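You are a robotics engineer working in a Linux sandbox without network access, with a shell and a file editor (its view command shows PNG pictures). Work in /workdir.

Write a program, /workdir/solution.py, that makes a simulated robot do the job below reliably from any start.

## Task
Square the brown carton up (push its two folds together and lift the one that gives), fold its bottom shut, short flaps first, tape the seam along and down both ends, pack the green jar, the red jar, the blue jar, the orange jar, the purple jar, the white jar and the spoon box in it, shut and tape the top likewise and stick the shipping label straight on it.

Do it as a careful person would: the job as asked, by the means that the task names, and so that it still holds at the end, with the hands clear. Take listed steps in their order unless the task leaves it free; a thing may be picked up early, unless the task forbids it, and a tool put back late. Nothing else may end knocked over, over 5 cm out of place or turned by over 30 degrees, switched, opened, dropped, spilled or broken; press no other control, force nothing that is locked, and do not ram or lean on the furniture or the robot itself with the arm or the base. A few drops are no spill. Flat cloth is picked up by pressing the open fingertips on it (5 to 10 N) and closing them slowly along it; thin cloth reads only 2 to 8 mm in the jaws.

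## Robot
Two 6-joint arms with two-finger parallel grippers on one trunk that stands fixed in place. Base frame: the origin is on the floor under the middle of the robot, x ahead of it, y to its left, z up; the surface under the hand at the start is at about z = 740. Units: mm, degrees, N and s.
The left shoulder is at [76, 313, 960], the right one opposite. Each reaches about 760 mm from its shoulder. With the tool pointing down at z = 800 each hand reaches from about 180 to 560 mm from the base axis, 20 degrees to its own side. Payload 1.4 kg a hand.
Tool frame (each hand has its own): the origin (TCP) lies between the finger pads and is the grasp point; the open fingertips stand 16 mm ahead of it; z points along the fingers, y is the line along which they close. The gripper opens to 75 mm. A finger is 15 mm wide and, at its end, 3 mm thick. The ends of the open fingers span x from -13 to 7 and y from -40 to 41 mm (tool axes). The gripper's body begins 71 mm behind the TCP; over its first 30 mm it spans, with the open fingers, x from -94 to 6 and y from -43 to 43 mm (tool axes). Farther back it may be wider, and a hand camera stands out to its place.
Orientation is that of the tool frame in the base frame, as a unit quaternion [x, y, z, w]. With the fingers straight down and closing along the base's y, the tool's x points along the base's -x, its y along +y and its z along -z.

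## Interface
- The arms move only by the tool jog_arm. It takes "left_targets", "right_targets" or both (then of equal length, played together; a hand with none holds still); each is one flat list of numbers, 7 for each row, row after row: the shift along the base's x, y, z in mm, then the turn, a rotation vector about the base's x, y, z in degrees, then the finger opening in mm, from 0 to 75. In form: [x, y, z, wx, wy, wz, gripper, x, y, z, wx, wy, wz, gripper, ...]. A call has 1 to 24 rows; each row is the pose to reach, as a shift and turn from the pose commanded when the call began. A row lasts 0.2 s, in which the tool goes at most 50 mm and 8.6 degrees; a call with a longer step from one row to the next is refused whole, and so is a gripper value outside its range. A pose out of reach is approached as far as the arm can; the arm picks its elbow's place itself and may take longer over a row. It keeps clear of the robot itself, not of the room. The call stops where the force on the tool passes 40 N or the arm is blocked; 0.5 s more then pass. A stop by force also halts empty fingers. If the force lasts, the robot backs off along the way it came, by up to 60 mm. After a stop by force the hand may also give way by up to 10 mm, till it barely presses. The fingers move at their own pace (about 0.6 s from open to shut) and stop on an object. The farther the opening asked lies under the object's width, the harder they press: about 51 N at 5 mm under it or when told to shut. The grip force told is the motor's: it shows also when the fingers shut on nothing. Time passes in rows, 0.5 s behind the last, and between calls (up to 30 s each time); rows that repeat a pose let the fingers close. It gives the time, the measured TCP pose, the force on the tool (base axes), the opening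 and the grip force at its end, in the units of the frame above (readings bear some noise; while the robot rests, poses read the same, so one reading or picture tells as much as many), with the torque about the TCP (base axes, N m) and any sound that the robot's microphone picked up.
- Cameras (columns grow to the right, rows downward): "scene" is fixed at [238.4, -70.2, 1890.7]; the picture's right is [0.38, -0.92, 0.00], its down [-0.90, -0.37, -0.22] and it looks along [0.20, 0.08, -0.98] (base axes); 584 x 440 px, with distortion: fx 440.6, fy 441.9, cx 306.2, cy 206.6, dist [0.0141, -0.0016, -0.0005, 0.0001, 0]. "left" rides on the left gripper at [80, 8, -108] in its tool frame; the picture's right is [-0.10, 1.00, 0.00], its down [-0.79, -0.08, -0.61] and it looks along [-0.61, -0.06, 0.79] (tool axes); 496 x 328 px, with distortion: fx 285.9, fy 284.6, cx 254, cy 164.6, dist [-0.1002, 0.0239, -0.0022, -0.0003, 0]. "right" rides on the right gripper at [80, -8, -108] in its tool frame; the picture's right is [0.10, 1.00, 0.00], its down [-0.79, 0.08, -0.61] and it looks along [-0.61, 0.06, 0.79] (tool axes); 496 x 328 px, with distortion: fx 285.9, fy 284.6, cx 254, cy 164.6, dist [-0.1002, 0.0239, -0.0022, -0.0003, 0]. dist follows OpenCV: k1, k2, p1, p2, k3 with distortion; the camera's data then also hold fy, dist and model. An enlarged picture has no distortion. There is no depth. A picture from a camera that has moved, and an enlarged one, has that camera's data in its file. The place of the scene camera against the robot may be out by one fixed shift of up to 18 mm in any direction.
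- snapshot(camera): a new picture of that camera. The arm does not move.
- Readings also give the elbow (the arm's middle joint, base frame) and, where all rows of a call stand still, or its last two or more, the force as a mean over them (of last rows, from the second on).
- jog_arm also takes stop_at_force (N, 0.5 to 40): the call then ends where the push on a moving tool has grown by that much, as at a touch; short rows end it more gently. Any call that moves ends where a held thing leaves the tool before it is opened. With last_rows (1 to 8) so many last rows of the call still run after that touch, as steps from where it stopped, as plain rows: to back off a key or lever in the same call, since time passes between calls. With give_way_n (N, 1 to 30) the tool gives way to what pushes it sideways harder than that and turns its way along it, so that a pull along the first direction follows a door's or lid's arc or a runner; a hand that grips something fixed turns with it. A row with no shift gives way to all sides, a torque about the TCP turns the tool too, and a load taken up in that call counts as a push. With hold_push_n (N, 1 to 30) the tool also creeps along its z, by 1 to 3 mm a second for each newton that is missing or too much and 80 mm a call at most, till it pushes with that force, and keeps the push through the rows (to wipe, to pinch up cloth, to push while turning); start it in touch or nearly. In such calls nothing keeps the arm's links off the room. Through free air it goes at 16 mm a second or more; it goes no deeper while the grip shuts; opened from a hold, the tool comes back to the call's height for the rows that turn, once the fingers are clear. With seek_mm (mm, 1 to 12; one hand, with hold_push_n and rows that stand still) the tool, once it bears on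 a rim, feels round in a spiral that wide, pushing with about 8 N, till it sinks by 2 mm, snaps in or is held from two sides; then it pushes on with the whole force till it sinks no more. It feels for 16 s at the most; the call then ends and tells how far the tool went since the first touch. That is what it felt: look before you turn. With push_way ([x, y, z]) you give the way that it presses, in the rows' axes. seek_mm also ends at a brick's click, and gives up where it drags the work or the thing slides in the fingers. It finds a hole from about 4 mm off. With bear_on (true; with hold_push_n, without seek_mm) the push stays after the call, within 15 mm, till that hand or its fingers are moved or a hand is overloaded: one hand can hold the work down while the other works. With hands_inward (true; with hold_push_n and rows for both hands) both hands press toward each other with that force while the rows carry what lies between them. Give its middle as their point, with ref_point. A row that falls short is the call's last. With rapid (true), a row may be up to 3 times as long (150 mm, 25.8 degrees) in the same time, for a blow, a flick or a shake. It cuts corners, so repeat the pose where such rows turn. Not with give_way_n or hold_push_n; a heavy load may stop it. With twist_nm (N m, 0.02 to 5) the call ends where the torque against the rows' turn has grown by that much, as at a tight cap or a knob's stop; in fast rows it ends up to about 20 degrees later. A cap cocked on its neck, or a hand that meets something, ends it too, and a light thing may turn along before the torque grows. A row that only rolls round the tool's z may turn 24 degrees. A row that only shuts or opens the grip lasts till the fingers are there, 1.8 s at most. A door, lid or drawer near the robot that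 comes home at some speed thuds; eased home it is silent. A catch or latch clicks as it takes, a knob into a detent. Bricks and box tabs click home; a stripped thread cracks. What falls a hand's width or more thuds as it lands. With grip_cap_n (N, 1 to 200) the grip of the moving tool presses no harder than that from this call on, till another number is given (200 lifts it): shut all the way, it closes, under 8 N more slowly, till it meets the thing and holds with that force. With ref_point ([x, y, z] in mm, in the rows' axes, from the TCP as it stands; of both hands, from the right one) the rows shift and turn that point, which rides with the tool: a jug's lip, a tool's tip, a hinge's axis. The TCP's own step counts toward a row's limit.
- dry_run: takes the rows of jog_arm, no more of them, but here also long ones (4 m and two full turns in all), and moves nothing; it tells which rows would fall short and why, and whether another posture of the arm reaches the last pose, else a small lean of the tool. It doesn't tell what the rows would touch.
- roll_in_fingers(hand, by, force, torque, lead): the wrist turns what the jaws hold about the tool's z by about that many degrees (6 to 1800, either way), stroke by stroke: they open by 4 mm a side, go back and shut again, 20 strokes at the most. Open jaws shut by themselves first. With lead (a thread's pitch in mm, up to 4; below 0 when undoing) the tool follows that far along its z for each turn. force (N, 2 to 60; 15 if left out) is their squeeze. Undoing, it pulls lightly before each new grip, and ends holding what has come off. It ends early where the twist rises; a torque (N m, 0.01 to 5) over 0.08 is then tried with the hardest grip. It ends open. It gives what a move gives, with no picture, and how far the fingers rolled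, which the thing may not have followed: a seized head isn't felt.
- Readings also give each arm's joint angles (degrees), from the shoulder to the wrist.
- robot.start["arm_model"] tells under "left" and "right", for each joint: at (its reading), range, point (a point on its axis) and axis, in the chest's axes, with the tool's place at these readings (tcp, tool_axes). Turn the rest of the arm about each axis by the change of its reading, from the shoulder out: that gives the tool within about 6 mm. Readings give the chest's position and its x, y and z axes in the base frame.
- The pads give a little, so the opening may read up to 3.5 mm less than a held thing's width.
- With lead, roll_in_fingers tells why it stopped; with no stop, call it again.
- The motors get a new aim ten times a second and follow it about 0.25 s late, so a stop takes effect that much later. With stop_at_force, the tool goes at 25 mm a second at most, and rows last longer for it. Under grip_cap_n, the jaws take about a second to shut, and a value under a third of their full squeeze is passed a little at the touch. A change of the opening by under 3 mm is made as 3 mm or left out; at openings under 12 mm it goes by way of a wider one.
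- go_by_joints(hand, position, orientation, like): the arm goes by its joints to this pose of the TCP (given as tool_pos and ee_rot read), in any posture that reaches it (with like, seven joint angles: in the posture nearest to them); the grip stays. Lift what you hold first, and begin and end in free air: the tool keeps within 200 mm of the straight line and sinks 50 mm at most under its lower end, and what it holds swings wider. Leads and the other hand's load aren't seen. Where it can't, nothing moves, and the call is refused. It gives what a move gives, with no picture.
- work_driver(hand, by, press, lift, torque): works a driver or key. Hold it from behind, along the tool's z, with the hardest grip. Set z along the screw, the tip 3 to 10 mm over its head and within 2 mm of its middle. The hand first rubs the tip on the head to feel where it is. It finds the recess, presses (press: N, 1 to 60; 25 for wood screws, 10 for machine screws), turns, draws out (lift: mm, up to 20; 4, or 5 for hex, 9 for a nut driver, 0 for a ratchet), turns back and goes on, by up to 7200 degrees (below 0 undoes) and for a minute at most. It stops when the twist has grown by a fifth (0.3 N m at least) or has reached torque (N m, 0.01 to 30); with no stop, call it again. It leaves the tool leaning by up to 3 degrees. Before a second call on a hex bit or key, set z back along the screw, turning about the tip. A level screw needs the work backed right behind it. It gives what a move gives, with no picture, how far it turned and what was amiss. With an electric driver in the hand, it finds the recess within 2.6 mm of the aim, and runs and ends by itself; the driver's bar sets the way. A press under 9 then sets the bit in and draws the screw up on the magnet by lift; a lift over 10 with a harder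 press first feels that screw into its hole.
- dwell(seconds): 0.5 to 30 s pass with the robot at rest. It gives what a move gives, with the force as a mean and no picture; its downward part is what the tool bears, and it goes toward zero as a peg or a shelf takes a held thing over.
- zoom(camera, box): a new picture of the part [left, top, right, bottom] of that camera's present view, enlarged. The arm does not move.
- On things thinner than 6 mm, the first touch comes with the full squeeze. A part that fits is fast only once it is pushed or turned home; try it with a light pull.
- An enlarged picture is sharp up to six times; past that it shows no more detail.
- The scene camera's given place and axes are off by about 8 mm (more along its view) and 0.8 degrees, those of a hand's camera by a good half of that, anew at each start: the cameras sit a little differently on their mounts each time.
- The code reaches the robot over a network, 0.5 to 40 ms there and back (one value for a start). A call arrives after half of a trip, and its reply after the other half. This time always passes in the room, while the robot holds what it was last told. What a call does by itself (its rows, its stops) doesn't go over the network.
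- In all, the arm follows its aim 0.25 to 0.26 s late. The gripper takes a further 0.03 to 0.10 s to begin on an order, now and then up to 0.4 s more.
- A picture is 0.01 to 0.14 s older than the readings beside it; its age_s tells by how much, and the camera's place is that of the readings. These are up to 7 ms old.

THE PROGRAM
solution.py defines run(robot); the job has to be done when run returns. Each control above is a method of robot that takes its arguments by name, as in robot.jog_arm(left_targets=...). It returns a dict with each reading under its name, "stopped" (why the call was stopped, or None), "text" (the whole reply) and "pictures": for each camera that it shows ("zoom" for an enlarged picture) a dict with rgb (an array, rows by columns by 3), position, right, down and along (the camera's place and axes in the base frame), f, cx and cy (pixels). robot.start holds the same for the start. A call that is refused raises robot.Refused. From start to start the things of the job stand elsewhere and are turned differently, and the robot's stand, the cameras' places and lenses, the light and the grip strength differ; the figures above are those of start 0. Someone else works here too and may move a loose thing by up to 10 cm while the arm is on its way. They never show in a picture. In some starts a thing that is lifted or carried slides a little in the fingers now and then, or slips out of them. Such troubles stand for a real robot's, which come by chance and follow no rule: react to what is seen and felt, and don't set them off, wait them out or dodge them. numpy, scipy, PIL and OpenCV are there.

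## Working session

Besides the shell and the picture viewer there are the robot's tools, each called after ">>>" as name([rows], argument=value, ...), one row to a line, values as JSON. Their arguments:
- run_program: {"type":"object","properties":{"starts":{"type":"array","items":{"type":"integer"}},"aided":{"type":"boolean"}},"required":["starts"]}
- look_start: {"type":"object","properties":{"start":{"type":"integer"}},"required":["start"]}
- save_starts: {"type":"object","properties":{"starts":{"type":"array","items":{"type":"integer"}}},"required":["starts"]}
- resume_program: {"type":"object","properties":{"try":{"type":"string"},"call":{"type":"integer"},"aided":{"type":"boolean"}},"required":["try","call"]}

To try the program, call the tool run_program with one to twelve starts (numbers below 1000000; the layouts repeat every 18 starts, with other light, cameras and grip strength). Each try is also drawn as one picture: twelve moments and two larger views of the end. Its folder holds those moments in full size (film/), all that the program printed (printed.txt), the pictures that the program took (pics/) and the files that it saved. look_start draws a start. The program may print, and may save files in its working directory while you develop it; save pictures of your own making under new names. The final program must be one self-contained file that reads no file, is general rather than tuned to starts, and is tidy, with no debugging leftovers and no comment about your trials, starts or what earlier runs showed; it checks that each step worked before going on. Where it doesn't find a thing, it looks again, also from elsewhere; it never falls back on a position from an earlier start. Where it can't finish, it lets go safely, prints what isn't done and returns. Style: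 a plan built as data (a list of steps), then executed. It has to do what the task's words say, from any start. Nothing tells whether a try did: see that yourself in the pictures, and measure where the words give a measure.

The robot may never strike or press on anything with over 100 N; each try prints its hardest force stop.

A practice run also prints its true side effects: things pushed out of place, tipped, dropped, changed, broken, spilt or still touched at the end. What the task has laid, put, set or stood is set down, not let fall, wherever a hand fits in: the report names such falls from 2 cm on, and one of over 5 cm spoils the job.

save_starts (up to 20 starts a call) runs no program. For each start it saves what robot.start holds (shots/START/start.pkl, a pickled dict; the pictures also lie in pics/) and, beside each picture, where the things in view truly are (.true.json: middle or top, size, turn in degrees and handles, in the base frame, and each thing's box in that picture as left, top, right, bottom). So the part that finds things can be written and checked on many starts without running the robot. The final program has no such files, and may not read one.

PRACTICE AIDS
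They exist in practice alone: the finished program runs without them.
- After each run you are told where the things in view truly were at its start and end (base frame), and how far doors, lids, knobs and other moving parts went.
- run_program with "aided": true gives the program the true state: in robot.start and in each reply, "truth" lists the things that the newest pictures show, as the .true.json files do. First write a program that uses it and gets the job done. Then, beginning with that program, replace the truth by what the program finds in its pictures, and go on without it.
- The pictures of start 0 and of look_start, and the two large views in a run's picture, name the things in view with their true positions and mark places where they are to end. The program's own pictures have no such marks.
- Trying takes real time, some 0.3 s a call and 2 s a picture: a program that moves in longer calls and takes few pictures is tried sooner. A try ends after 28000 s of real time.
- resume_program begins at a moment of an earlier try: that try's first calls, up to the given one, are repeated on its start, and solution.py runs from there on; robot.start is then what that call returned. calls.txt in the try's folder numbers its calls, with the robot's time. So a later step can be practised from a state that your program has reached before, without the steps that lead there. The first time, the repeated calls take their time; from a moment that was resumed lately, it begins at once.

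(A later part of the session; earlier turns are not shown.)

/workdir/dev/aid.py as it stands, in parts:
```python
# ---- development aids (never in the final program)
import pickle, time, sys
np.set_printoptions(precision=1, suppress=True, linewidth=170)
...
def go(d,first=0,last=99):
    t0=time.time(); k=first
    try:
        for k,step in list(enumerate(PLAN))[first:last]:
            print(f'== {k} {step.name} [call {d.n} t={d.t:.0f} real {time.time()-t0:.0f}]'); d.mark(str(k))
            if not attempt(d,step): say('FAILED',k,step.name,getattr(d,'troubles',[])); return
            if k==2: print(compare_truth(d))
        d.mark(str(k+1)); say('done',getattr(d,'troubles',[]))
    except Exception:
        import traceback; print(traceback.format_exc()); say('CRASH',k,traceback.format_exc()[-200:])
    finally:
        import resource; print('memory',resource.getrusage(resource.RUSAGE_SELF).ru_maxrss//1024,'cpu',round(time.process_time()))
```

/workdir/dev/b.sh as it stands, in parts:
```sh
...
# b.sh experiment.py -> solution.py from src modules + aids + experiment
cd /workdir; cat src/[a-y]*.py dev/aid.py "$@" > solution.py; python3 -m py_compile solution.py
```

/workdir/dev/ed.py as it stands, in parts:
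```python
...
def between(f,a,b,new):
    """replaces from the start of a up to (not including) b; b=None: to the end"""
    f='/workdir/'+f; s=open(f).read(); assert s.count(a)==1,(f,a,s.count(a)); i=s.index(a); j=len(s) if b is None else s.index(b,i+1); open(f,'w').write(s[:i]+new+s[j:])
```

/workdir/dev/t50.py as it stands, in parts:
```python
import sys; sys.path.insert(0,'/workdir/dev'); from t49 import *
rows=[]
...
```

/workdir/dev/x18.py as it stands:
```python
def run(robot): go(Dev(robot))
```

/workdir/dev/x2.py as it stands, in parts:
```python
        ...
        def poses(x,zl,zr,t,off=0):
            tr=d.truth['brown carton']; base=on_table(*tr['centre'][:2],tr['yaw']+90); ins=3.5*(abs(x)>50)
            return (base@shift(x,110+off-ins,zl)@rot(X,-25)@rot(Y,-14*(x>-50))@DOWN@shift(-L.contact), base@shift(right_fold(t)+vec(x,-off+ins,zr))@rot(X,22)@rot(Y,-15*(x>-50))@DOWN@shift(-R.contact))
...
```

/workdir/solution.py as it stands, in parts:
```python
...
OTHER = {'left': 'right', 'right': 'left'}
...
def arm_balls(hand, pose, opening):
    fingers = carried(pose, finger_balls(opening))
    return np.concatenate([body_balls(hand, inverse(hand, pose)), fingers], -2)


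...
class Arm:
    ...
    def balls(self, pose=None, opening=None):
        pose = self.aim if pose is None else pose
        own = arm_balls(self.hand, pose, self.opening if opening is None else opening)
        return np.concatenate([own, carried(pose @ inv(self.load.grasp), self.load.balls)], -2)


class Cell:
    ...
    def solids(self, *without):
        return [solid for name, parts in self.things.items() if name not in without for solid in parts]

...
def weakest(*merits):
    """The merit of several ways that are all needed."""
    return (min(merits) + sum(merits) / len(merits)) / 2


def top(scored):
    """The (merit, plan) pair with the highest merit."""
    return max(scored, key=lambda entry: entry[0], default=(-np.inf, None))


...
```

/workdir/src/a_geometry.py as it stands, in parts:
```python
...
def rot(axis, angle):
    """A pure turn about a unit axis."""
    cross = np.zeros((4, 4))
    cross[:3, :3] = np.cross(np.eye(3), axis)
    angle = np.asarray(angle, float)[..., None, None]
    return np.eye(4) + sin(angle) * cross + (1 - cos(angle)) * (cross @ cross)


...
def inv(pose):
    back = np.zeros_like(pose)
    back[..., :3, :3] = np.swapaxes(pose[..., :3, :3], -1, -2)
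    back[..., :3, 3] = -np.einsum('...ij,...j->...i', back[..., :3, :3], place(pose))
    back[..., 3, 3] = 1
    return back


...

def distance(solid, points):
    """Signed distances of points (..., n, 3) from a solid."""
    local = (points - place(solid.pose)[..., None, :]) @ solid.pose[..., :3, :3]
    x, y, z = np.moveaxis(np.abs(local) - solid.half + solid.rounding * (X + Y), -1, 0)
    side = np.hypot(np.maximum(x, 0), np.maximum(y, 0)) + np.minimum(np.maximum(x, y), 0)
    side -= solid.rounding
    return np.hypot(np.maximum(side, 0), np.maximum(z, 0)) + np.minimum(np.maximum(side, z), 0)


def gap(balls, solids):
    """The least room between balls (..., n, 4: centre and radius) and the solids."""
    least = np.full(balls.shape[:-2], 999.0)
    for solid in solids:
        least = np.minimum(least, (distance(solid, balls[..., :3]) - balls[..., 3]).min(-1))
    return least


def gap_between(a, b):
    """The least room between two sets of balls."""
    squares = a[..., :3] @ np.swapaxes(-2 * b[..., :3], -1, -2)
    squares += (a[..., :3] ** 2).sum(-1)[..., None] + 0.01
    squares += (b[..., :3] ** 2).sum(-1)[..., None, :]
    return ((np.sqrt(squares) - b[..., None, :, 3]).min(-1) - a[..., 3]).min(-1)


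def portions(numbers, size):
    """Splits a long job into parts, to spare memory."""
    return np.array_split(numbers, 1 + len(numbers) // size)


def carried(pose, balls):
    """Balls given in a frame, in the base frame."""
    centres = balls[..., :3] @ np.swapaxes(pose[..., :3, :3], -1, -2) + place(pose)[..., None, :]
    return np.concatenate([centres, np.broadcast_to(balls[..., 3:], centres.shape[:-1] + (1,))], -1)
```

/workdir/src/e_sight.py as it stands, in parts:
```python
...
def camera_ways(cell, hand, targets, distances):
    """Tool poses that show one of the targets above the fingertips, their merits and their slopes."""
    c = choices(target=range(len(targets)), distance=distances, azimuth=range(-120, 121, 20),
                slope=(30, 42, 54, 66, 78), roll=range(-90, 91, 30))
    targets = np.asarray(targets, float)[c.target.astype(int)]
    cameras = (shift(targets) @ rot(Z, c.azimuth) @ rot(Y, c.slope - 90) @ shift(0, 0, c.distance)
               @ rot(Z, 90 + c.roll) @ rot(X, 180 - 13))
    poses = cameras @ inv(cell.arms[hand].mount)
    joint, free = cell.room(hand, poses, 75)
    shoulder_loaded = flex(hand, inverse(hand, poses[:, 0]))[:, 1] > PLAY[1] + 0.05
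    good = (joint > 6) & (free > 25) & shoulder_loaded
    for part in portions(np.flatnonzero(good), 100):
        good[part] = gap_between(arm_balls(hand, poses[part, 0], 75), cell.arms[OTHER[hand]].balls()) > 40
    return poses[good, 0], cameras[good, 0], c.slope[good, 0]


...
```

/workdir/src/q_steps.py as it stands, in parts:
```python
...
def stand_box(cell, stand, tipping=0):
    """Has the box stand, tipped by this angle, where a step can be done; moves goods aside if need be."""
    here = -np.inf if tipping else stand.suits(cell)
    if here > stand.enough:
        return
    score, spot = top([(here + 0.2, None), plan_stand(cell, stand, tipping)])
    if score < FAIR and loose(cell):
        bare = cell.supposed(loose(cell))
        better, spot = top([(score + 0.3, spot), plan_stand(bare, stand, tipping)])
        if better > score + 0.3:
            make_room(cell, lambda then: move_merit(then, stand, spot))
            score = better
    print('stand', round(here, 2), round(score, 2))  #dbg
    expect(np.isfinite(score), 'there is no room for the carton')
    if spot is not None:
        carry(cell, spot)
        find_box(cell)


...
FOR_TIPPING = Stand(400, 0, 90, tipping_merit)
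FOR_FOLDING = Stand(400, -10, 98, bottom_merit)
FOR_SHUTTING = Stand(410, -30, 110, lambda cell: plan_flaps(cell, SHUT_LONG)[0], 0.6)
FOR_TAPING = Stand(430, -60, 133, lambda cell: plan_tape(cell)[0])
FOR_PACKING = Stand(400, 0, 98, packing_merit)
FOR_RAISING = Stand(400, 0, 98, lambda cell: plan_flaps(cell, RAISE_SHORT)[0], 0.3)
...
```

```bash
cd /workdir; cat > /tmp/e.py <<'EOF'
import sys,re; sys.path.insert(0,'/workdir/dev'); from ed import *
sub('src/q_steps.py',"top([(here + 0.2, None)","top([(weakest(here, 2.2) + 0.1, None)")
sub('src/q_steps.py',"98, bottom_merit)","98, bottom_merit, 0.8)")
sub('src/q_steps.py',"98, packing_merit)","98, packing_merit, 0.7)")
sub('dev/aid.py',"real {time.time()-t0:.0f}]')","real {time.time()-t0:.0f} cpu {time.process_time():.0f} mem {resource.getrusage(resource.RUSAGE_SELF).ru_maxrss//1024}]')")
sub('dev/aid.py',"import pickle, time, sys","import pickle, time, sys, resource")
sub('dev/aid.py',"import resource; print","print")
EOF
python3 /tmp/e.py && dev/b.sh dev/x18.py; cd /tmp; cat > /tmp/prof.py <<'EOF'
import cProfile,pstats,sys,runpy
sys.argv=['off.py','16']
cProfile.run("runpy.run_path('/workdir/dev/off.py')",'/tmp/prof.out')
pstats.Stats('/tmp/prof.out').sort_stats('cumtime').print_stats('solution',32)
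EOF
OMP_NUM_THREADS=1 OPENBLAS_NUM_THREADS=1 python3 /tmp/prof.py 2>&1 | grep -E "^==|solution.py" | sed 's#/workdir/solution.py##' | cut -c1-110
```

```text
== 3 square the carton up [call 219 t=318 real 0 cpu 1 mem 94]
== 4 stand it bottom up [call 237 t=351 real 2 cpu 3 mem 113]
== 5 fold the bottom shut [call 246 t=373 real 6 cpu 6 mem 136]
== 6 tape the bottom [call 259 t=415 real 11 cpu 11 mem 137]
== 7 turn it right side up [call 310 t=547 real 23 cpu 23 mem 176]
== 8 spread the short top flaps [call 328 t=588 real 63 cpu 63 mem 176]
== 9 pack the green jar [call 334 t=605 real 70 cpu 71 mem 176]
== 10 pack the red jar [call 347 t=636 real 74 cpu 74 mem 176]
== 11 pack the blue jar [call 360 t=665 real 78 cpu 78 mem 176]
== 12 pack the orange jar [call 384 t=719 real 83 cpu 84 mem 176]
== 13 pack the purple jar [call 408 t=771 real 88 cpu 89 mem 176]
== 14 pack the white jar [call 432 t=824 real 93 cpu 94 mem 176]
== 15 pack the spoon box [call 445 t=854 real 96 cpu 97 mem 176]
== 16 raise the short top flaps [call 469 t=904 real 101 cpu 101 mem 176]
== 17 fold the top shut [call 475 t=921 real 103 cpu 103 mem 176]
== 18 tape the top [call 503 t=1004 real 123 cpu 124 mem 503]
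== 19 stick the label on [call 543 t=1113 real 135 cpu 136 mem 503]
== 20 put the tape gun back [call 560 t=1160 real 149 cpu 150 mem 503]
        1    0.001    0.001  149.859  149.859 :2743(go)
       18    0.000    0.000  149.809    8.323 :2583(attempt)
       20    0.001    0.000   69.916    3.496 :2402(stand_box)
     8965    2.370    0.000   68.856    0.008 :160(gap)
   122100   61.508    0.001   63.968    0.001 :151(distance)
        9    0.002    0.000   54.127    6.014 :2392(plan_stand)
       20    0.001    0.000   53.029    2.651 :2387(move_merit)
        2    0.000    0.000   43.543   21.772 :2465(turn_up)
       50    0.009    0.000   42.597    0.852 :2202(packing_ways)
      732    0.192    0.000   42.585    0.058 :2133(pack_options)
        9    0.001    0.000   41.243    4.583 :2435(packing_merit)
       43    0.000    0.000   35.900    0.835 :2431(item_merit)
      422    0.097    0.000   31.511    0.075 :545(room)
      413    0.047    0.000   31.199    0.076 :564(options)
        7    0.000    0.000   30.496    4.357 :2508(pack)
      342    0.133    0.000   27.861    0.081 :483(play)
      145    0.040    0.000   25.848    0.178 :593(travel)
        2    0.000    0.000   24.052   12.026 :2490(tape_seam)
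        7    0.001    0.000   23.175    3.311 :2215(pack_item)
     3959    0.057    0.000   22.258    0.006 :380(command_for)
       32    0.016    0.001   21.422    0.669 :1742(plan_flaps)
        1    0.000    0.000   20.385   20.385 :2516(fold_top)
   225469    3.808    0.000   18.717    0.000 :73(rot)
        5    0.000    0.000   18.147    3.629 :2474(fold_flaps)
    25182    1.531    0.000   17.827    0.001 :213(link_frames)
      109    0.004    0.000   17.116    0.157 :1722(flap_options)
       32    9.755    0.305   16.918    0.529 :1962(press_options)
      197    0.027    0.000   15.930    0.081 :460(move)
        1    0.000    0.000   13.893   13.893 :2525(label_box)
     4699    0.059    0.000   13.339    0.003 :260(flex)
    31413    0.909    0.000   13.263    0.000 :253(joint_torques)
        5    0.019    0.004   12.734    2.547 :1802(plan_tuck)
```

```bash
cd /workdir; cat > /tmp/e.py <<'EOF'
import sys,re; sys.path.insert(0,'/workdir/dev'); from ed import *
between('src/a_geometry.py',"def distance(solid","def portions(",'''def gap(balls, solids):
    """The least room between balls (..., n, 4: centre and radius) and the solids."""
    columns = np.swapaxes(balls, -1, -2).astype('float32', order='C')
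    radii = columns[..., 3, :].copy()
    columns[..., 3, :] = 1
    least = np.full(radii.shape, 999, 'float32')
    for pose, half, rounding in solids:
        local = np.abs(np.float32(inv(pose)[..., :3, :]) @ columns) - np.float32(half - rounding * (X + Y))[:, None]
        x, y, z = np.moveaxis(local, -2, 0)
        least = np.minimum(least, corner_distance(corner_distance(x, y) - rounding, z))
    return np.float64((least - radii).min(-1))


def corner_distance(x, y):
    """The signed distance from the quadrant where x and y are both negative."""
    return np.sqrt(np.maximum(x, 0) ** 2 + np.maximum(y, 0) ** 2) + np.minimum(np.maximum(x, y), 0)


def gap_between(a, b):
    """The least room between two sets of balls."""
    if a.size > 50000 and b.ndim == 2:
        return np.concatenate([gap_between(half, b) for half in np.array_split(a, 2)])
    squares = a[..., :3] @ np.swapaxes(-2 * b[..., :3], -1, -2)
    squares += (a[..., :3] ** 2).sum(-1)[..., None] + 0.01
    squares += (b[..., :3] ** 2).sum(-1)[..., None, :]
    return ((np.sqrt(squares) - b[..., None, :, 3]).min(-1) - a[..., 3]).min(-1)


''')
sub('src/a_geometry.py',"""    cross = np.zeros((4, 4))
    cross[:3, :3] = np.cross(np.eye(3), axis)
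""","""    x, y, z = axis
    cross = np.array([[0, -z, y, 0], [z, 0, -x, 0], [-y, x, 0, 0], [0, 0, 0, 0]])
""")
between('src/e_sight.py',"    for part in portions(np.flatnonzero(good)","    return poses[good, 0]","    good[good] = gap_between(arm_balls(hand, poses[good, 0], 75), cell.arms[OTHER[hand]].balls()) > 40\n")
EOF
python3 /tmp/e.py && dev/b.sh dev/x18.py; grep -n "distance(" src/*.py | grep -v corner_; cd /tmp; OMP_NUM_THREADS=1 OPENBLAS_NUM_THREADS=1 python3 /tmp/prof.py 2>&1 | grep -E "^==|solution.py" | sed 's#/workdir/solution.py##' | cut -c1-110 | sed -n '5,6p;16,34p'
```

```text
== 7 turn it right side up [call 310 t=547 real 19 cpu 20 mem 175]
== 8 spread the short top flaps [call 328 t=588 real 36 cpu 37 mem 175]
== 18 tape the top [call 503 t=1004 real 70 cpu 71 mem 175]
== 19 stick the label on [call 543 t=1113 real 80 cpu 81 mem 179]
== 20 put the tape gun back [call 560 t=1160 real 90 cpu 91 mem 179]
        1    0.001    0.001   90.709   90.709 :2745(go)
       18    0.000    0.000   90.642    5.036 :2585(attempt)
       20    0.001    0.000   37.230    1.861 :2404(stand_box)
        9    0.002    0.000   26.913    2.990 :2394(plan_stand)
       20    0.001    0.000   26.471    1.324 :2389(move_merit)
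      342    0.116    0.000   24.162    0.071 :486(play)
     8963    7.467    0.001   21.675    0.002 :151(gap)
        2    0.000    0.000   20.401   10.200 :2467(turn_up)
      145    0.038    0.000   19.746    0.136 :596(travel)
     3959    0.058    0.000   19.080    0.005 :383(command_for)
        2    0.000    0.000   18.661    9.330 :2492(tape_seam)
        7    0.000    0.000   17.326    2.475 :2510(pack)
        9    0.001    0.000   16.729    1.859 :2437(packing_merit)
       32    0.018    0.001   14.716    0.460 :1744(plan_flaps)
        7    0.001    0.000   14.615    2.088 :2217(pack_item)
    31413    0.991    0.000   14.552    0.000 :256(joint_torques)
```

>>> run_program(starts=[1,4,6,12,13,14,16,17], aided=true)

```text
start 1: the program ran to its end; ended at 802 s after 496 calls; force stops 0; side effects: tape gun is still touched; picture: runs/060_start1/film.png
truly, at the start (base frame, mm): brown carton middle [440.0, 66.0, 742.0], turned -81.0 degrees; green jar middle [291.0, 191.0, 768.0], turned -155.0 degrees; brown carton inside top [401.0, 60.0, 818.0], turned -81.0 degrees; red jar middle [297.0, 366.0, 768.0], turned -118.0 degrees; blue jar middle [317.0, 278.0, 768.0], turned -106.0 degrees; orange jar middle [408.0, 305.0, 768.0], turned 154.0 degrees; purple jar middle [590.0, 89.0, 768.0], turned 136.0 degrees; white jar middle [652.0, 331.0, 768.0], turned -111.0 degrees; spoon box middle [526.0, 259.0, 756.0], turned 46.0 degrees; shipping label middle [589.0, -420.0, 815.0], turned -101.0 degrees; brown carton back bottom flap middle [380.0, -95.0, 751.0], turned to 0.0 degrees (shut 90.0, open 0.0); brown carton front bottom flap middle [357.0, 54.0, 742.0], turned to 0.0 degrees (shut 90.0, open 0.0); brown carton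 left bottom flap middle [356.0, 89.0, 748.0], turned to 0.0 degrees (shut 90.0, open 0.0); brown carton back wall middle [463.0, -82.0, 751.0], turned to 178.0 degrees (shut 90.0, open 0.0); brown carton left wall middle [435.0, 101.0, 748.0], turned to 2.0 degrees (shut 90.0, open 0.0); brown carton back top flap middle [546.0, -70.0, 751.0], turned to 0.0 degrees (shut 90.0, open 0.0)
truly, at the end (base frame, mm): brown carton middle [379.0, -114.0, 861.0], turned -47.0 degrees; green jar middle [291.0, 191.0, 768.0], turned -155.0 degrees; brown carton inside top [435.0, -61.0, 901.0], turned -47.0 degrees; red jar middle [297.0, 366.0, 768.0], turned -118.0 degrees; blue jar middle [317.0, 278.0, 768.0], turned -106.0 degrees; orange jar middle [408.0, 305.0, 768.0], turned 154.0 degrees; purple jar middle [590.0, 89.0, 768.0], turned 136.0 degrees; white jar middle [652.0, 331.0, 768.0], turned -111.0 degrees; spoon box middle [526.0, 259.0, 756.0], turned 46.0 degrees; shipping label middle [589.0, -420.0, 815.0], turned -101.0 degrees; red tape gun middle [317.0, 86.0, 1089.0], turned -43.0 degrees; brown carton left bottom flap middle [384.0, -7.0, 903.0], turned to 90.5 degrees (shut 90.0, open 0.0); brown carton left wall middle [358.0, 21.0, 861.0], turned to 90.2 degrees (shut 90.0, open 0.0); brown carton back bottom flap middle [462.0, -34.0, 907.0], turned to 90.3 degrees (shut 90.0, open 0.0); brown carton front bottom flap middle [407.0, -88.0, 908.0], turned to 89.3 degrees (shut 90.0, open 0.0); red baby shorts middle [484.0, 520.0, 768.0], its own corners (two of the hem, then the upper outer ends) [[466.0, 465.0, 745.0], [430.0, 536.0, 745.0], [488.0, 559.0, 745.0], [520.0, 565.0, 746.0]], the middle of its top edge [475.0, 598.0, 773.0], 33%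 lying open
truly, parts that move: brown carton back bottom flap turns from 90 (shut) to 0 (open) degrees: 0 at the start, -1.5 to 90.4 on the way, 90.3 at the end; brown carton front bottom flap turns from 90 (shut) to 0 (open) degrees: 0 at the start, -1.5 to 90.4 on the way, 89.3 at the end; brown carton left bottom flap turns from 90 (shut) to 0 (open) degrees: 0 at the start, -1.4 to 161.2 on the way, 90.5 at the end; brown carton back wall turns from 90 (shut) to 0 (open) degrees: 178 at the start, 45 to 178 on the way, 89.8 at the end; brown carton left wall turns from 90 (shut) to 0 (open) degrees: 2 at the start, 2 to 135 on the way, 90.2 at the end; brown carton back top flap turns from 90 (shut) to 0 (open) degrees: 0 at the start, 0 to 0 on the way, 0 at the end; brown carton left top flap turns from 90 (shut) to 0 (open) degrees: 0 at the start, 0 to 0 on the way, -0 at the end; brown carton front top flap turns from 90 (shut) to 0 (open) degrees: 0 at the start, 0 to 0.1 on the way, 0.1 at the end
CRASH 6  File "solution.py", line 445, in points
    return np.vstack([corners(solid) for solid in self.things[name]])
                                                  ~~~~~~~~~~~^^^^^^
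KeyError: 'tape gun'

start 4: the program ran to its end; ended at 776 s after 473 calls; force stops 0; side effects: tape gun is still touched; picture: runs/060_start4/film.png
truly, at the start (base frame, mm): brown carton middle [415.0, 54.0, 742.0], turned -78.0 degrees; green jar middle [485.0, 230.0, 768.0], turned -31.0 degrees; brown carton inside top [377.0, 46.0, 818.0], turned -78.0 degrees; red jar middle [351.0, 425.0, 768.0], turned -67.0 degrees; blue jar middle [574.0, 292.0, 768.0], turned 163.0 degrees; orange jar middle [773.0, 245.0, 768.0], turned 43.0 degrees; purple jar middle [373.0, 234.0, 768.0], turned -100.0 degrees; white jar middle [450.0, 319.0, 768.0], turned 18.0 degrees; spoon box middle [664.0, 230.0, 756.0], turned -86.0 degrees; shipping label middle [673.0, -432.0, 815.0], turned -95.0 degrees; brown carton front bottom flap middle [334.0, 37.0, 742.0], turned to 0.0 degrees (shut 90.0, open 0.0); brown carton back bottom flap middle [365.0, -110.0, 751.0], turned to 0.0 degrees (shut 90.0, open 0.0); brown carton left bottom flap middle [330.0, 72.0, 748.0], turned to 0.0 degrees (shut 90.0, open 0.0); brown carton right bottom flap middle [376.0, -143.0, 744.0], turned to -0.0 degrees (shut 90.0, open 0.0); brown carton back wall middle [447.0, -92.0, 751.0], turned to 178.0 degrees (shut 90.0, open 0.0); brown carton left wall middle [408.0, 89.0, 748.0], turned to 2.0 degrees (shut 90.0, open 0.0)
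truly, at the end (base frame, mm): brown carton middle [366.0, -117.0, 861.0], turned -47.0 degrees; green jar middle [485.0, 230.0, 768.0], turned -31.0 degrees; brown carton inside top [423.0, -65.0, 901.0], turned -47.0 degrees; red jar middle [351.0, 425.0, 768.0], turned -67.0 degrees; blue jar middle [574.0, 292.0, 768.0], turned 163.0 degrees; orange jar middle [773.0, 245.0, 768.0], turned 43.0 degrees; purple jar middle [337.0, 323.0, 768.0], turned -93.0 degrees; white jar middle [450.0, 319.0, 768.0], turned 18.0 degrees; spoon box middle [664.0, 230.0, 756.0], turned -86.0 degrees; shipping label middle [673.0, -432.0, 815.0], turned -95.0 degrees; red tape gun middle [295.0, 77.0, 1082.0], turned -42.0 degrees; brown carton left bottom flap middle [373.0, -11.0, 903.0], turned to 90.9 degrees (shut 90.0, open 0.0); brown carton left wall middle [347.0, 17.0, 861.0], turned to 89.2 degrees (shut 90.0, open 0.0); brown carton front bottom flap middle [394.0, -91.0, 907.0], turned to 90.4 degrees (shut 90.0, open 0.0); brown carton back bottom flap middle [452.0, -39.0, 907.0], turned to 90.3 degrees (shut 90.0, open 0.0); red baby shorts middle [534.0, 520.0, 768.0], its own corners (two of the hem, then the upper outer ends) [[516.0, 465.0, 745.0], [480.0, 536.0, 745.0], [538.0, 559.0, 745.0], [570.0, 564.0, 746.0]], the middle of its top edge [525.0, 597.0, 773.0], 33% lying open
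truly, parts that move: brown carton front bottom flap turns from 90 (shut) to 0 (open) degrees: 0 at the start, -1.5 to 90.4 on the way, 90.4 at the end; brown carton back bottom flap turns from 90 (shut) to 0 (open) degrees: 0 at the start, -1.5 to 90.4 on the way, 90.3 at the end; brown carton left bottom flap turns from 90 (shut) to 0 (open) degrees: 0 at the start, -0.5 to 160.9 on the way, 90.9 at the end; brown carton right bottom flap turns from 90 (shut) to 0 (open) degrees: -0 at the start, -1 to 161.6 on the way, 90.9 at the end; brown carton back wall turns from 90 (shut) to 0 (open) degrees: 178 at the start, 45 to 178 on the way, 90.8 at the end; brown carton left wall turns from 90 (shut) to 0 (open) degrees: 2 at the start, 2 to 135 on the way, 89.2 at the end; brown carton left top flap turns from 90 (shut) to 0 (open) degrees: 0 at the start, 0 to 0 on the way, -0 at the end; brown carton front top flap turns from 90 (shut) to 0 (open) degrees: 0 at the start, 0 to 1.3 on the way, 0.1 at the end
CRASH 6  File "solution.py", line 445, in points
    return np.vstack([corners(solid) for solid in self.things[name]])
                                                  ~~~~~~~~~~~^^^^^^
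KeyError: 'tape gun'

start 6: the program ran to its end; ended at 724 s after 433 calls; force stops 0; side effects: tape gun is still touched; picture: runs/060_start6/film.png
truly, at the start (base frame, mm): brown carton middle [373.0, 5.0, 742.0], turned -90.0 degrees; green jar middle [244.0, 161.0, 768.0], turned 162.0 degrees; brown carton inside top [333.0, 5.0, 818.0], turned -90.0 degrees; red jar middle [242.0, 236.0, 768.0], turned 97.0 degrees; blue jar middle [449.0, 180.0, 768.0], turned 134.0 degrees; orange jar middle [317.0, 239.0, 768.0], turned -89.0 degrees; purple jar middle [575.0, 93.0, 768.0], turned -171.0 degrees; white jar middle [446.0, 279.0, 768.0], turned -28.0 degrees; spoon box middle [600.0, 204.0, 756.0], turned 100.0 degrees; shipping label middle [483.0, -465.0, 815.0], turned -90.0 degrees; brown carton front bottom flap middle [289.0, 5.0, 742.0], turned to 0.0 degrees (shut 90.0, open 0.0); brown carton left bottom flap middle [293.0, 40.0, 748.0], turned to 0.0 degrees (shut 90.0, open 0.0); brown carton back bottom flap middle [289.0, -145.0, 751.0], turned to 0.0 degrees (shut 90.0, open 0.0); brown carton left wall middle [373.0, 40.0, 748.0], turned to 2.0 degrees (shut 90.0, open 0.0); brown carton back wall middle [373.0, -145.0, 751.0], turned to 178.0 degrees (shut 90.0, open 0.0); brown carton right bottom flap middle [293.0, -180.0, 744.0], turned to -0.0 degrees (shut 90.0, open 0.0)
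truly, at the end (base frame, mm): brown carton middle [377.0, -112.0, 861.0], turned 132.0 degrees; green jar middle [244.0, 161.0, 768.0], turned 162.0 degrees; red jar middle [242.0, 236.0, 768.0], turned 97.0 degrees; blue jar middle [449.0, 180.0, 768.0], turned 134.0 degrees; orange jar middle [317.0, 239.0, 768.0], turned -89.0 degrees; purple jar middle [575.0, 93.0, 768.0], turned -171.0 degrees; white jar middle [446.0, 279.0, 768.0], turned -28.0 degrees; spoon box middle [600.0, 204.0, 756.0], turned 100.0 degrees; shipping label middle [483.0, -465.0, 815.0], turned -90.0 degrees; red tape gun middle [309.0, 85.0, 1072.0], turned -42.0 degrees; brown carton right top flap middle [384.0, -4.0, 903.0], turned to 90.7 degrees (shut 90.0, open 0.0); brown carton right wall middle [358.0, 24.0, 861.0], turned to 88.6 degrees (shut 90.0, open 0.0); red baby shorts middle [434.0, 470.0, 768.0], its own corners (two of the hem, then the upper outer ends) [[416.0, 415.0, 745.0], [380.0, 486.0, 745.0], [438.0, 509.0, 745.0], [470.0, 514.0, 746.0]], the middle of its top edge [425.0, 547.0, 773.0], 33% lying open; laundry basket middle [438.0, 475.0, 772.0], turned -90.0 degrees; brown carton back top flap middle [461.0, -32.0, 907.0], turned to 90.3 degrees (shut 90.0, open 0.0); brown carton front top flap middle [405.0, -86.0, 907.0], turned to 90.4 degrees (shut 90.0, open 0.0)
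truly, parts that move: brown carton front bottom flap turns from 90 (shut) to 0 (open) degrees: 0 at the start, -0.3 to 1.3 on the way, -0.3 at the end; brown carton left bottom flap turns from 90 (shut) to 0 (open) degrees: 0 at the start, 0 to 1.4 on the way, 1.3 at the end; brown carton back bottom flap turns from 90 (shut) to 0 (open) degrees: 0 at the start, 0 to 1 on the way, 1 at the end; brown carton left wall turns from 90 (shut) to 0 (open) degrees: 2 at the start, 2 to 135 on the way, 88.6 at the end; brown carton back wall turns from 90 (shut) to 0 (open) degrees: 178 at the start, 45 to 178 on the way, 91.4 at the end; brown carton right bottom flap turns from 90 (shut) to 0 (open) degrees: -0 at the start, -4.8 to -0 on the way, -1.1 at the end; brown carton left top flap turns from 90 (shut) to 0 (open) degrees: 0 at the start, 0 to 164.9 on the way, 92 at the end; brown carton right wall turns from 90 (shut) to 0 (open) degrees: 2 at the start, 2 to 135 on the way, 88.6 at the end
CRASH 6  File "solution.py", line 445, in points
    return np.vstack([corners(solid) for solid in self.things[name]])
                                                  ~~~~~~~~~~~^^^^^^
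KeyError: 'tape gun'

start 12: the program ran to its end; ended at 738 s after 441 calls; force stops 0; side effects: tape gun is still touched; picture: runs/060_start12/film.png
truly, at the start (base frame, mm): brown carton middle [392.0, 55.0, 742.0], turned -91.0 degrees; green jar middle [242.0, 281.0, 768.0], turned -9.0 degrees; brown carton inside top [352.0, 56.0, 818.0], turned -91.0 degrees; red jar middle [318.0, 309.0, 768.0], turned 19.0 degrees; blue jar middle [263.0, 205.0, 768.0], turned 50.0 degrees; orange jar middle [417.0, 376.0, 768.0], turned 3.0 degrees; purple jar middle [585.0, 290.0, 768.0], turned 18.0 degrees; white jar middle [468.0, 223.0, 768.0], turned -79.0 degrees; spoon box middle [567.0, 22.0, 756.0], turned 92.0 degrees; shipping label middle [518.0, -425.0, 815.0], turned -92.0 degrees; brown carton back bottom flap middle [304.0, -92.0, 751.0], turned to 0.0 degrees (shut 90.0, open 0.0); brown carton front bottom flap middle [308.0, 57.0, 742.0], turned to 0.0 degrees (shut 90.0, open 0.0); brown carton back wall middle [388.0, -94.0, 751.0], turned to 178.0 degrees (shut 90.0, open 0.0); brown carton left bottom flap middle [313.0, 92.0, 748.0], turned to 0.0 degrees (shut 90.0, open 0.0); brown carton left wall middle [393.0, 90.0, 748.0], turned to 2.0 degrees (shut 90.0, open 0.0); brown carton back top flap middle [472.0, -97.0, 751.0], turned to 0.0 degrees (shut 90.0, open 0.0)
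truly, at the end (base frame, mm): brown carton middle [349.0, -112.0, 861.0], turned -48.0 degrees; green jar middle [242.0, 281.0, 768.0], turned -9.0 degrees; brown carton inside top [407.0, -61.0, 901.0], turned -48.0 degrees; red jar middle [318.0, 309.0, 768.0], turned 19.0 degrees; blue jar middle [263.0, 205.0, 768.0], turned 50.0 degrees; orange jar middle [417.0, 376.0, 768.0], turned 3.0 degrees; purple jar middle [585.0, 290.0, 768.0], turned 18.0 degrees; white jar middle [468.0, 223.0, 768.0], turned -79.0 degrees; spoon box middle [567.0, 22.0, 756.0], turned 92.0 degrees; shipping label middle [518.0, -425.0, 815.0], turned -92.0 degrees; red tape gun middle [285.0, 88.0, 1073.0], turned -44.0 degrees; brown carton left bottom flap middle [357.0, -3.0, 903.0], turned to 90.7 degrees (shut 90.0, open 0.0); brown carton left wall middle [331.0, 24.0, 861.0], turned to 91.5 degrees (shut 90.0, open 0.0); red baby shorts middle [434.0, 520.0, 768.0], its own corners (two of the hem, then the upper outer ends) [[416.0, 465.0, 745.0], [380.0, 536.0, 745.0], [438.0, 559.0, 745.0], [470.0, 564.0, 746.0]], the middle of its top edge [425.0, 597.0, 773.0], 33% lying open; brown carton back bottom flap middle [433.0, -32.0, 907.0], turned to 90.3 degrees (shut 90.0, open 0.0); laundry basket middle [438.0, 525.0, 772.0], turned -90.0 degrees
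truly, parts that move: brown carton back bottom flap turns from 90 (shut) to 0 (open) degrees: 0 at the start, -1.5 to 90.4 on the way, 90.3 at the end; brown carton front bottom flap turns from 90 (shut) to 0 (open) degrees: 0 at the start, -1.5 to 90.4 on the way, 90.3 at the end; brown carton back wall turns from 90 (shut) to 0 (open) degrees: 178 at the start, 45 to 178 on the way, 88.5 at the end; brown carton left bottom flap turns from 90 (shut) to 0 (open) degrees: 0 at the start, -0.4 to 161.5 on the way, 90.7 at the end; brown carton left wall turns from 90 (shut) to 0 (open) degrees: 2 at the start, 2 to 135 on the way, 91.5 at the end; brown carton back top flap turns from 90 (shut) to 0 (open) degrees: 0 at the start, 0 to 0 on the way, 0 at the end; brown carton left top flap turns from 90 (shut) to 0 (open) degrees: 0 at the start, 0 to 0 on the way, -0 at the end; brown carton front top flap turns from 90 (shut) to 0 (open) degrees: 0 at the start, 0 to 0.3 on the way, 0.3 at the end
CRASH 6  File "solution.py", line 445, in points
    return np.vstack([corners(solid) for solid in self.things[name]])
                                                  ~~~~~~~~~~~^^^^^^
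KeyError: 'tape gun'

start 13: the program ran to its end; ended at 419 s after 282 calls; force stops 0; side effects: none; picture: runs/060_start13/film.png
truly, at the start (base frame, mm): brown carton middle [357.0, 172.0, 742.0], turned -88.0 degrees; green jar middle [201.0, 251.0, 768.0], turned 60.0 degrees; brown carton inside top [317.0, 171.0, 818.0], turned -88.0 degrees; red jar middle [261.0, 429.0, 768.0], turned -62.0 degrees; blue jar middle [375.0, 325.0, 768.0], turned 179.0 degrees; orange jar middle [367.0, 439.0, 768.0], turned 46.0 degrees; purple jar middle [505.0, 313.0, 768.0], turned -39.0 degrees; white jar middle [453.0, 397.0, 768.0], turned 16.0 degrees; spoon box middle [625.0, 370.0, 756.0], turned 102.0 degrees; shipping label middle [414.0, -335.0, 815.0], turned -92.0 degrees; brown carton back bottom flap middle [277.0, 20.0, 751.0], turned to 0.0 degrees (shut 90.0, open 0.0); brown carton back wall middle [361.0, 22.0, 751.0], turned to 178.0 degrees (shut 90.0, open 0.0); brown carton front bottom flap middle [273.0, 170.0, 742.0], turned to 0.0 degrees (shut 90.0, open 0.0); brown carton left bottom flap middle [276.0, 205.0, 748.0], turned to 0.0 degrees (shut 90.0, open 0.0); brown carton back top flap middle [445.0, 24.0, 751.0], turned to 0.0 degrees (shut 90.0, open 0.0); brown carton left wall middle [356.0, 207.0, 748.0], turned to 2.0 degrees (shut 90.0, open 0.0)
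truly, at the end (base frame, mm): brown carton middle [357.0, 172.0, 742.0], turned -88.0 degrees; green jar middle [201.0, 251.0, 768.0], turned 60.0 degrees; brown carton inside top [317.0, 171.0, 818.0], turned -88.0 degrees; red jar middle [261.0, 429.0, 768.0], turned -62.0 degrees; blue jar middle [375.0, 325.0, 768.0], turned 179.0 degrees; orange jar middle [367.0, 439.0, 768.0], turned 46.0 degrees; purple jar middle [505.0, 313.0, 768.0], turned -39.0 degrees; white jar middle [453.0, 397.0, 768.0], turned 16.0 degrees; spoon box middle [625.0, 370.0, 756.0], turned 102.0 degrees; shipping label middle [414.0, -335.0, 815.0], turned -92.0 degrees; label feeder middle [440.0, -336.0, 777.0], turned -92.0 degrees; brown carton left wall middle [356.0, 207.0, 748.0], turned to 2.0 degrees (shut 90.0, open 0.0); brown carton left bottom flap middle [276.0, 205.0, 748.0], turned to 0.0 degrees (shut 90.0, open 0.0); red tape gun middle [389.0, -167.0, 769.0], turned -2.0 degrees; brown carton left top flap middle [436.0, 209.0, 748.0], turned to 0.0 degrees (shut 90.0, open 0.0); bearing bush middle [408.0, -510.0, 749.0], turned -90.0 degrees
truly, parts that move: brown carton back bottom flap turns from 90 (shut) to 0 (open) degrees: 0 at the start, 0 to 0 on the way, 0 at the end; brown carton back wall turns from 90 (shut) to 0 (open) degrees: 178 at the start, 178 to 178 on the way, 178 at the end; brown carton front bottom flap turns from 90 (shut) to 0 (open) degrees: 0 at the start, 0 to 0 on the way, 0 at the end; brown carton left bottom flap turns from 90 (shut) to 0 (open) degrees: 0 at the start, 0 to 0 on the way, 0 at the end; brown carton back top flap turns from 90 (shut) to 0 (open) degrees: 0 at the start, 0 to 0 on the way, 0 at the end; brown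 carton left wall turns from 90 (shut) to 0 (open) degrees: 2 at the start, 2 to 2 on the way, 2 at the end; brown carton left top flap turns from 90 (shut) to 0 (open) degrees: 0 at the start, 0 to 0 on the way, 0 at the end; brown carton front top flap turns from 90 (shut) to 0 (open) degrees: 0 at the start, 0 to 0 on the way, 0 at the end
FAILED 3 square the carton up ['the blue jar is no longer where it was', 'the blue jar is no longer where it was', 'the blue jar is no longer where it was']

start 14: the program ran to its end; ended at 883 s after 491 calls; force stops 0; side effects: none; picture: runs/060_start14/film.png
truly, at the start (base frame, mm): brown carton middle [518.0, 53.0, 742.0], turned -90.0 degrees; green jar middle [374.0, 224.0, 768.0], turned -52.0 degrees; brown carton inside top [479.0, 53.0, 818.0], turned -90.0 degrees; red jar middle [458.0, 225.0, 768.0], turned 3.0 degrees; blue jar middle [702.0, 64.0, 768.0], turned 65.0 degrees; orange jar middle [780.0, 287.0, 768.0], turned -125.0 degrees; purple jar middle [577.0, 264.0, 768.0], turned -51.0 degrees; white jar middle [679.0, 214.0, 768.0], turned -2.0 degrees; spoon box middle [703.0, 315.0, 756.0], turned 92.0 degrees; shipping label middle [549.0, -434.0, 815.0], turned -85.0 degrees; brown carton left bottom flap middle [439.0, 89.0, 748.0], turned to 0.0 degrees (shut 90.0, open 0.0); brown carton back bottom flap middle [434.0, -96.0, 751.0], turned to 0.0 degrees (shut 90.0, open 0.0); brown carton front bottom flap middle [435.0, 54.0, 742.0], turned to 0.0 degrees (shut 90.0, open 0.0); brown carton left wall middle [519.0, 88.0, 748.0], turned to 2.0 degrees (shut 90.0, open 0.0); brown carton right bottom flap middle [438.0, -132.0, 744.0], turned to -0.0 degrees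 (shut 90.0, open 0.0); brown carton back wall middle [518.0, -97.0, 751.0], turned to 178.0 degrees (shut 90.0, open 0.0)
truly, at the end (base frame, mm): brown carton middle [419.0, 27.0, 742.0], turned -87.0 degrees; green jar middle [374.0, 224.0, 768.0], turned -52.0 degrees; red jar middle [458.0, 225.0, 768.0], turned 3.0 degrees; blue jar middle [702.0, 64.0, 768.0], turned 65.0 degrees; orange jar middle [780.0, 287.0, 768.0], turned -125.0 degrees; purple jar middle [577.0, 264.0, 768.0], turned -51.0 degrees; white jar middle [679.0, 214.0, 768.0], turned -2.0 degrees; spoon box middle [703.0, 315.0, 756.0], turned 92.0 degrees; shipping label middle [549.0, -434.0, 815.0], turned -85.0 degrees; brown carton left bottom flap middle [334.0, 116.0, 817.0], turned to 0.0 degrees (shut 90.0, open 0.0); brown carton left wall middle [414.0, 121.0, 817.0], turned to 76.3 degrees (shut 90.0, open 0.0); brown carton right bottom flap middle [346.0, -107.0, 816.0], turned to 0.0 degrees (shut 90.0, open 0.0); brown carton right wall middle [426.0, -102.0, 816.0], turned to 76.3 degrees (shut 90.0, open 0.0); brown carton left top flap middle [493.0, 125.0, 817.0], turned to 0.0 degrees (shut 90.0, open 0.0); brown carton back bottom flap middle [337.0, -13.0, 891.0], turned to 0.0 degrees (shut 90.0, open 0.0); label feeder middle [575.0, -432.0, 777.0], turned -85.0 degrees
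truly, parts that move: brown carton left bottom flap turns from 90 (shut) to 0 (open) degrees: 0 at the start, 0 to 0 on the way, 0 at the end; brown carton back bottom flap turns from 90 (shut) to 0 (open) degrees: 0 at the start, 0 to 0 on the way, 0 at the end; brown carton front bottom flap turns from 90 (shut) to 0 (open) degrees: 0 at the start, 0 to 0.2 on the way, 0.1 at the end; brown carton left wall turns from 90 (shut) to 0 (open) degrees: 2 at the start, 2 to 135 on the way, 76.3 at the end; brown carton right bottom flap turns from 90 (shut) to 0 (open) degrees: -0 at the start, -0 to -0 on the way, 0 at the end; brown carton back wall turns from 90 (shut) to 0 (open) degrees: 178 at the start, 45 to 178 on the way, 103.7 at the end; brown carton left top flap turns from 90 (shut) to 0 (open) degrees: 0 at the start, 0 to 0 on the way, 0 at the end; brown carton right wall turns from 90 (shut) to 0 (open) degrees: 2 at the start, 2 to 135 on the way, 76.3 at the end
FAILED 4 stand it bottom up ['the carton is not to be seen', 'the carton is not to be seen', 'the carton is not to be seen']

start 16: the program ran to its end; ended at 664 s after 419 calls; force stops 0; side effects: tape gun is still touched; picture: runs/060_start16/film.png
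truly, at the start (base frame, mm): brown carton middle [501.0, 17.0, 742.0], turned -93.0 degrees; green jar middle [388.0, 210.0, 768.0], turned 134.0 degrees; brown carton inside top [461.0, 19.0, 818.0], turned -93.0 degrees; red jar middle [516.0, 181.0, 768.0], turned -175.0 degrees; blue jar middle [724.0, 23.0, 768.0], turned 27.0 degrees; orange jar middle [689.0, 119.0, 768.0], turned -80.0 degrees; purple jar middle [772.0, 159.0, 768.0], turned 164.0 degrees; white jar middle [506.0, 267.0, 768.0], turned 1.0 degrees; spoon box middle [660.0, 228.0, 756.0], turned 128.0 degrees; shipping label middle [543.0, -477.0, 815.0], turned -85.0 degrees; brown carton back bottom flap middle [410.0, -129.0, 751.0], turned to 0.0 degrees (shut 90.0, open 0.0); brown carton right bottom flap middle [413.0, -164.0, 744.0], turned to -0.0 degrees (shut 90.0, open 0.0); brown carton front bottom flap middle [417.0, 21.0, 742.0], turned to 0.0 degrees (shut 90.0, open 0.0); brown carton back wall middle [494.0, -133.0, 751.0], turned to 178.0 degrees (shut 90.0, open 0.0); brown carton right wall middle [492.0, -168.0, 744.0], turned to 2.0 degrees (shut 90.0, open 0.0); brown carton left bottom flap middle [423.0, 56.0, 748.0], turned to 0.0 degrees (shut 90.0, open 0.0)
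truly, at the end (base frame, mm): brown carton middle [409.0, -108.0, 861.0], turned -48.0 degrees; green jar middle [388.0, 210.0, 768.0], turned 134.0 degrees; brown carton inside top [466.0, -57.0, 901.0], turned -48.0 degrees; red jar middle [516.0, 181.0, 768.0], turned -175.0 degrees; blue jar middle [724.0, 23.0, 768.0], turned 27.0 degrees; orange jar middle [689.0, 119.0, 768.0], turned -80.0 degrees; purple jar middle [772.0, 159.0, 768.0], turned 164.0 degrees; white jar middle [506.0, 267.0, 768.0], turned 1.0 degrees; spoon box middle [660.0, 228.0, 756.0], turned 128.0 degrees; shipping label middle [543.0, -477.0, 815.0], turned -85.0 degrees; red tape gun middle [349.0, 78.0, 1067.0], turned -47.0 degrees; brown carton left bottom flap middle [416.0, 0.0, 903.0], turned to 90.3 degrees (shut 90.0, open 0.0); brown carton left wall middle [390.0, 28.0, 861.0], turned to 90.8 degrees (shut 90.0, open 0.0); brown carton back bottom flap middle [493.0, -29.0, 907.0], turned to 90.3 degrees (shut 90.0, open 0.0); brown carton front bottom flap middle [437.0, -82.0, 907.0], turned to 90.3 degrees (shut 90.0, open 0.0); brown carton back wall middle [521.0, -4.0, 861.0], turned to 89.2 degrees (shut 90.0, open 0.0)
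truly, parts that move: brown carton back bottom flap turns from 90 (shut) to 0 (open) degrees: 0 at the start, 0 to 90.4 on the way, 90.3 at the end; brown carton right bottom flap turns from 90 (shut) to 0 (open) degrees: -0 at the start, -0 to 158.4 on the way, 90.5 at the end; brown carton front bottom flap turns from 90 (shut) to 0 (open) degrees: 0 at the start, 0 to 90.3 on the way, 90.3 at the end; brown carton back wall turns from 90 (shut) to 0 (open) degrees: 178 at the start, 45 to 178 on the way, 89.2 at the end; brown carton right wall turns from 90 (shut) to 0 (open) degrees: 2 at the start, 2 to 135 on the way, 91 at the end; brown carton left bottom flap turns from 90 (shut) to 0 (open) degrees: 0 at the start, 0 to 160.9 on the way, 90.3 at the end; brown carton left wall turns from 90 (shut) to 0 (open) degrees: 2 at the start, 2 to 108.9 on the way, 90.8 at the end; brown carton right top flap turns from 90 (shut) to 0 (open) degrees: -0 at the start, -0 to -0 on the way, -0 at the end
CRASH 6  File "solution.py", line 445, in points
    return np.vstack([corners(solid) for solid in self.things[name]])
                                                  ~~~~~~~~~~~^^^^^^
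KeyError: 'tape gun'

start 17: the program ran to its end; ended at 613 s after 351 calls; force stops 3, the hardest at 62 N; side effects: none; picture: runs/060_start17/film.png
truly, at the start (base frame, mm): brown carton middle [309.0, 81.0, 742.0], turned -92.0 degrees; green jar middle [281.0, 329.0, 768.0], turned -97.0 degrees; brown carton inside top [269.0, 83.0, 818.0], turned -92.0 degrees; red jar middle [360.0, 329.0, 768.0], turned -92.0 degrees; blue jar middle [556.0, 74.0, 768.0], turned 177.0 degrees; orange jar middle [232.0, 435.0, 768.0], turned -162.0 degrees; purple jar middle [594.0, 240.0, 768.0], turned 88.0 degrees; white jar middle [273.0, 245.0, 768.0], turned 140.0 degrees; spoon box middle [467.0, 262.0, 756.0], turned 166.0 degrees; shipping label middle [441.0, -425.0, 815.0], turned -87.0 degrees; brown carton back wall middle [302.0, -68.0, 751.0], turned to 178.0 degrees (shut 90.0, open 0.0); brown carton back bottom flap middle [219.0, -65.0, 751.0], turned to 0.0 degrees (shut 90.0, open 0.0); brown carton right wall middle [301.0, -104.0, 744.0], turned to 2.0 degrees (shut 90.0, open 0.0); brown carton right bottom flap middle [221.0, -100.0, 744.0], turned to -0.0 degrees (shut 90.0, open 0.0); brown carton front bottom flap middle [225.0, 85.0, 742.0], turned to 0.0 degrees (shut 90.0, open 0.0); brown carton back top flap middle [386.0, -72.0, 751.0], turned to 0.0 degrees (shut 90.0, open 0.0)
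truly, at the end (base frame, mm): brown carton middle [377.0, 0.0, 742.0], turned -90.0 degrees; green jar middle [281.0, 329.0, 768.0], turned -97.0 degrees; red jar middle [360.0, 329.0, 768.0], turned -92.0 degrees; orange jar middle [232.0, 435.0, 768.0], turned -162.0 degrees; white jar middle [273.0, 245.0, 768.0], turned 140.0 degrees; shipping label middle [441.0, -425.0, 815.0], turned -87.0 degrees; red tape gun middle [411.0, -275.0, 769.0], turned 2.0 degrees; label feeder middle [466.0, -423.0, 777.0], turned -87.0 degrees; brown carton left bottom flap middle [297.0, 112.0, 819.0], turned to -0.0 degrees (shut 90.0, open 0.0); brown carton left wall middle [377.0, 112.0, 819.0], turned to 90.1 degrees (shut 90.0, open 0.0); brown carton right bottom flap middle [297.0, -112.0, 818.0], turned to 0.0 degrees (shut 90.0, open 0.0); brown carton right wall middle [377.0, -112.0, 819.0], turned to 90.1 degrees (shut 90.0, open 0.0); red baby shorts middle [434.0, 520.0, 768.0], its own corners (two of the hem, then the upper outer ends) [[416.0, 465.0, 745.0], [380.0, 536.0, 745.0], [438.0, 559.0, 745.0], [470.0, 564.0, 746.0]], the middle of its top edge [425.0, 597.0, 773.0], 33% lying open; brown carton left top flap middle [457.0, 112.0, 819.0], turned to -0.0 degrees (shut 90.0, open 0.0); laundry basket middle [438.0, 525.0, 772.0], turned -90.0 degrees; brown carton right top flap middle [457.0, -112.0, 818.0], turned to -0.0 degrees (shut 90.0, open 0.0)
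truly, parts that move: brown carton back wall turns from 90 (shut) to 0 (open) degrees: 178 at the start, 45 to 178 on the way, 89.9 at the end; brown carton back bottom flap turns from 90 (shut) to 0 (open) degrees: 0 at the start, 0 to 0 on the way, 0 at the end; brown carton right wall turns from 90 (shut) to 0 (open) degrees: 2 at the start, 2 to 135 on the way, 90.1 at the end; brown carton right bottom flap turns from 90 (shut) to 0 (open) degrees: -0 at the start, -0 to -0 on the way, 0 at the end; brown carton front bottom flap turns from 90 (shut) to 0 (open) degrees: 0 at the start, 0 to 0.9 on the way, 0.9 at the end; brown carton back top flap turns from 90 (shut) to 0 (open) degrees: 0 at the start, 0 to 0 on the way, 0 at the end; brown carton left wall turns from 90 (shut) to 0 (open) degrees: 2 at the start, 2 to 135 on the way, 90.1 at the end; brown carton left top flap turns from 90 (shut) to 0 (open) degrees: 0 at the start, 0 to 0 on the way, -0 at the end
FAILED 5 fold the bottom shut ['stopped in row 15 (left hand): the force on the tool passed ', 'stopped in row 14 (left hand): the force on the tool passed ', 'stopped in row 14 (left hand): the force on the tool passed ']
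```

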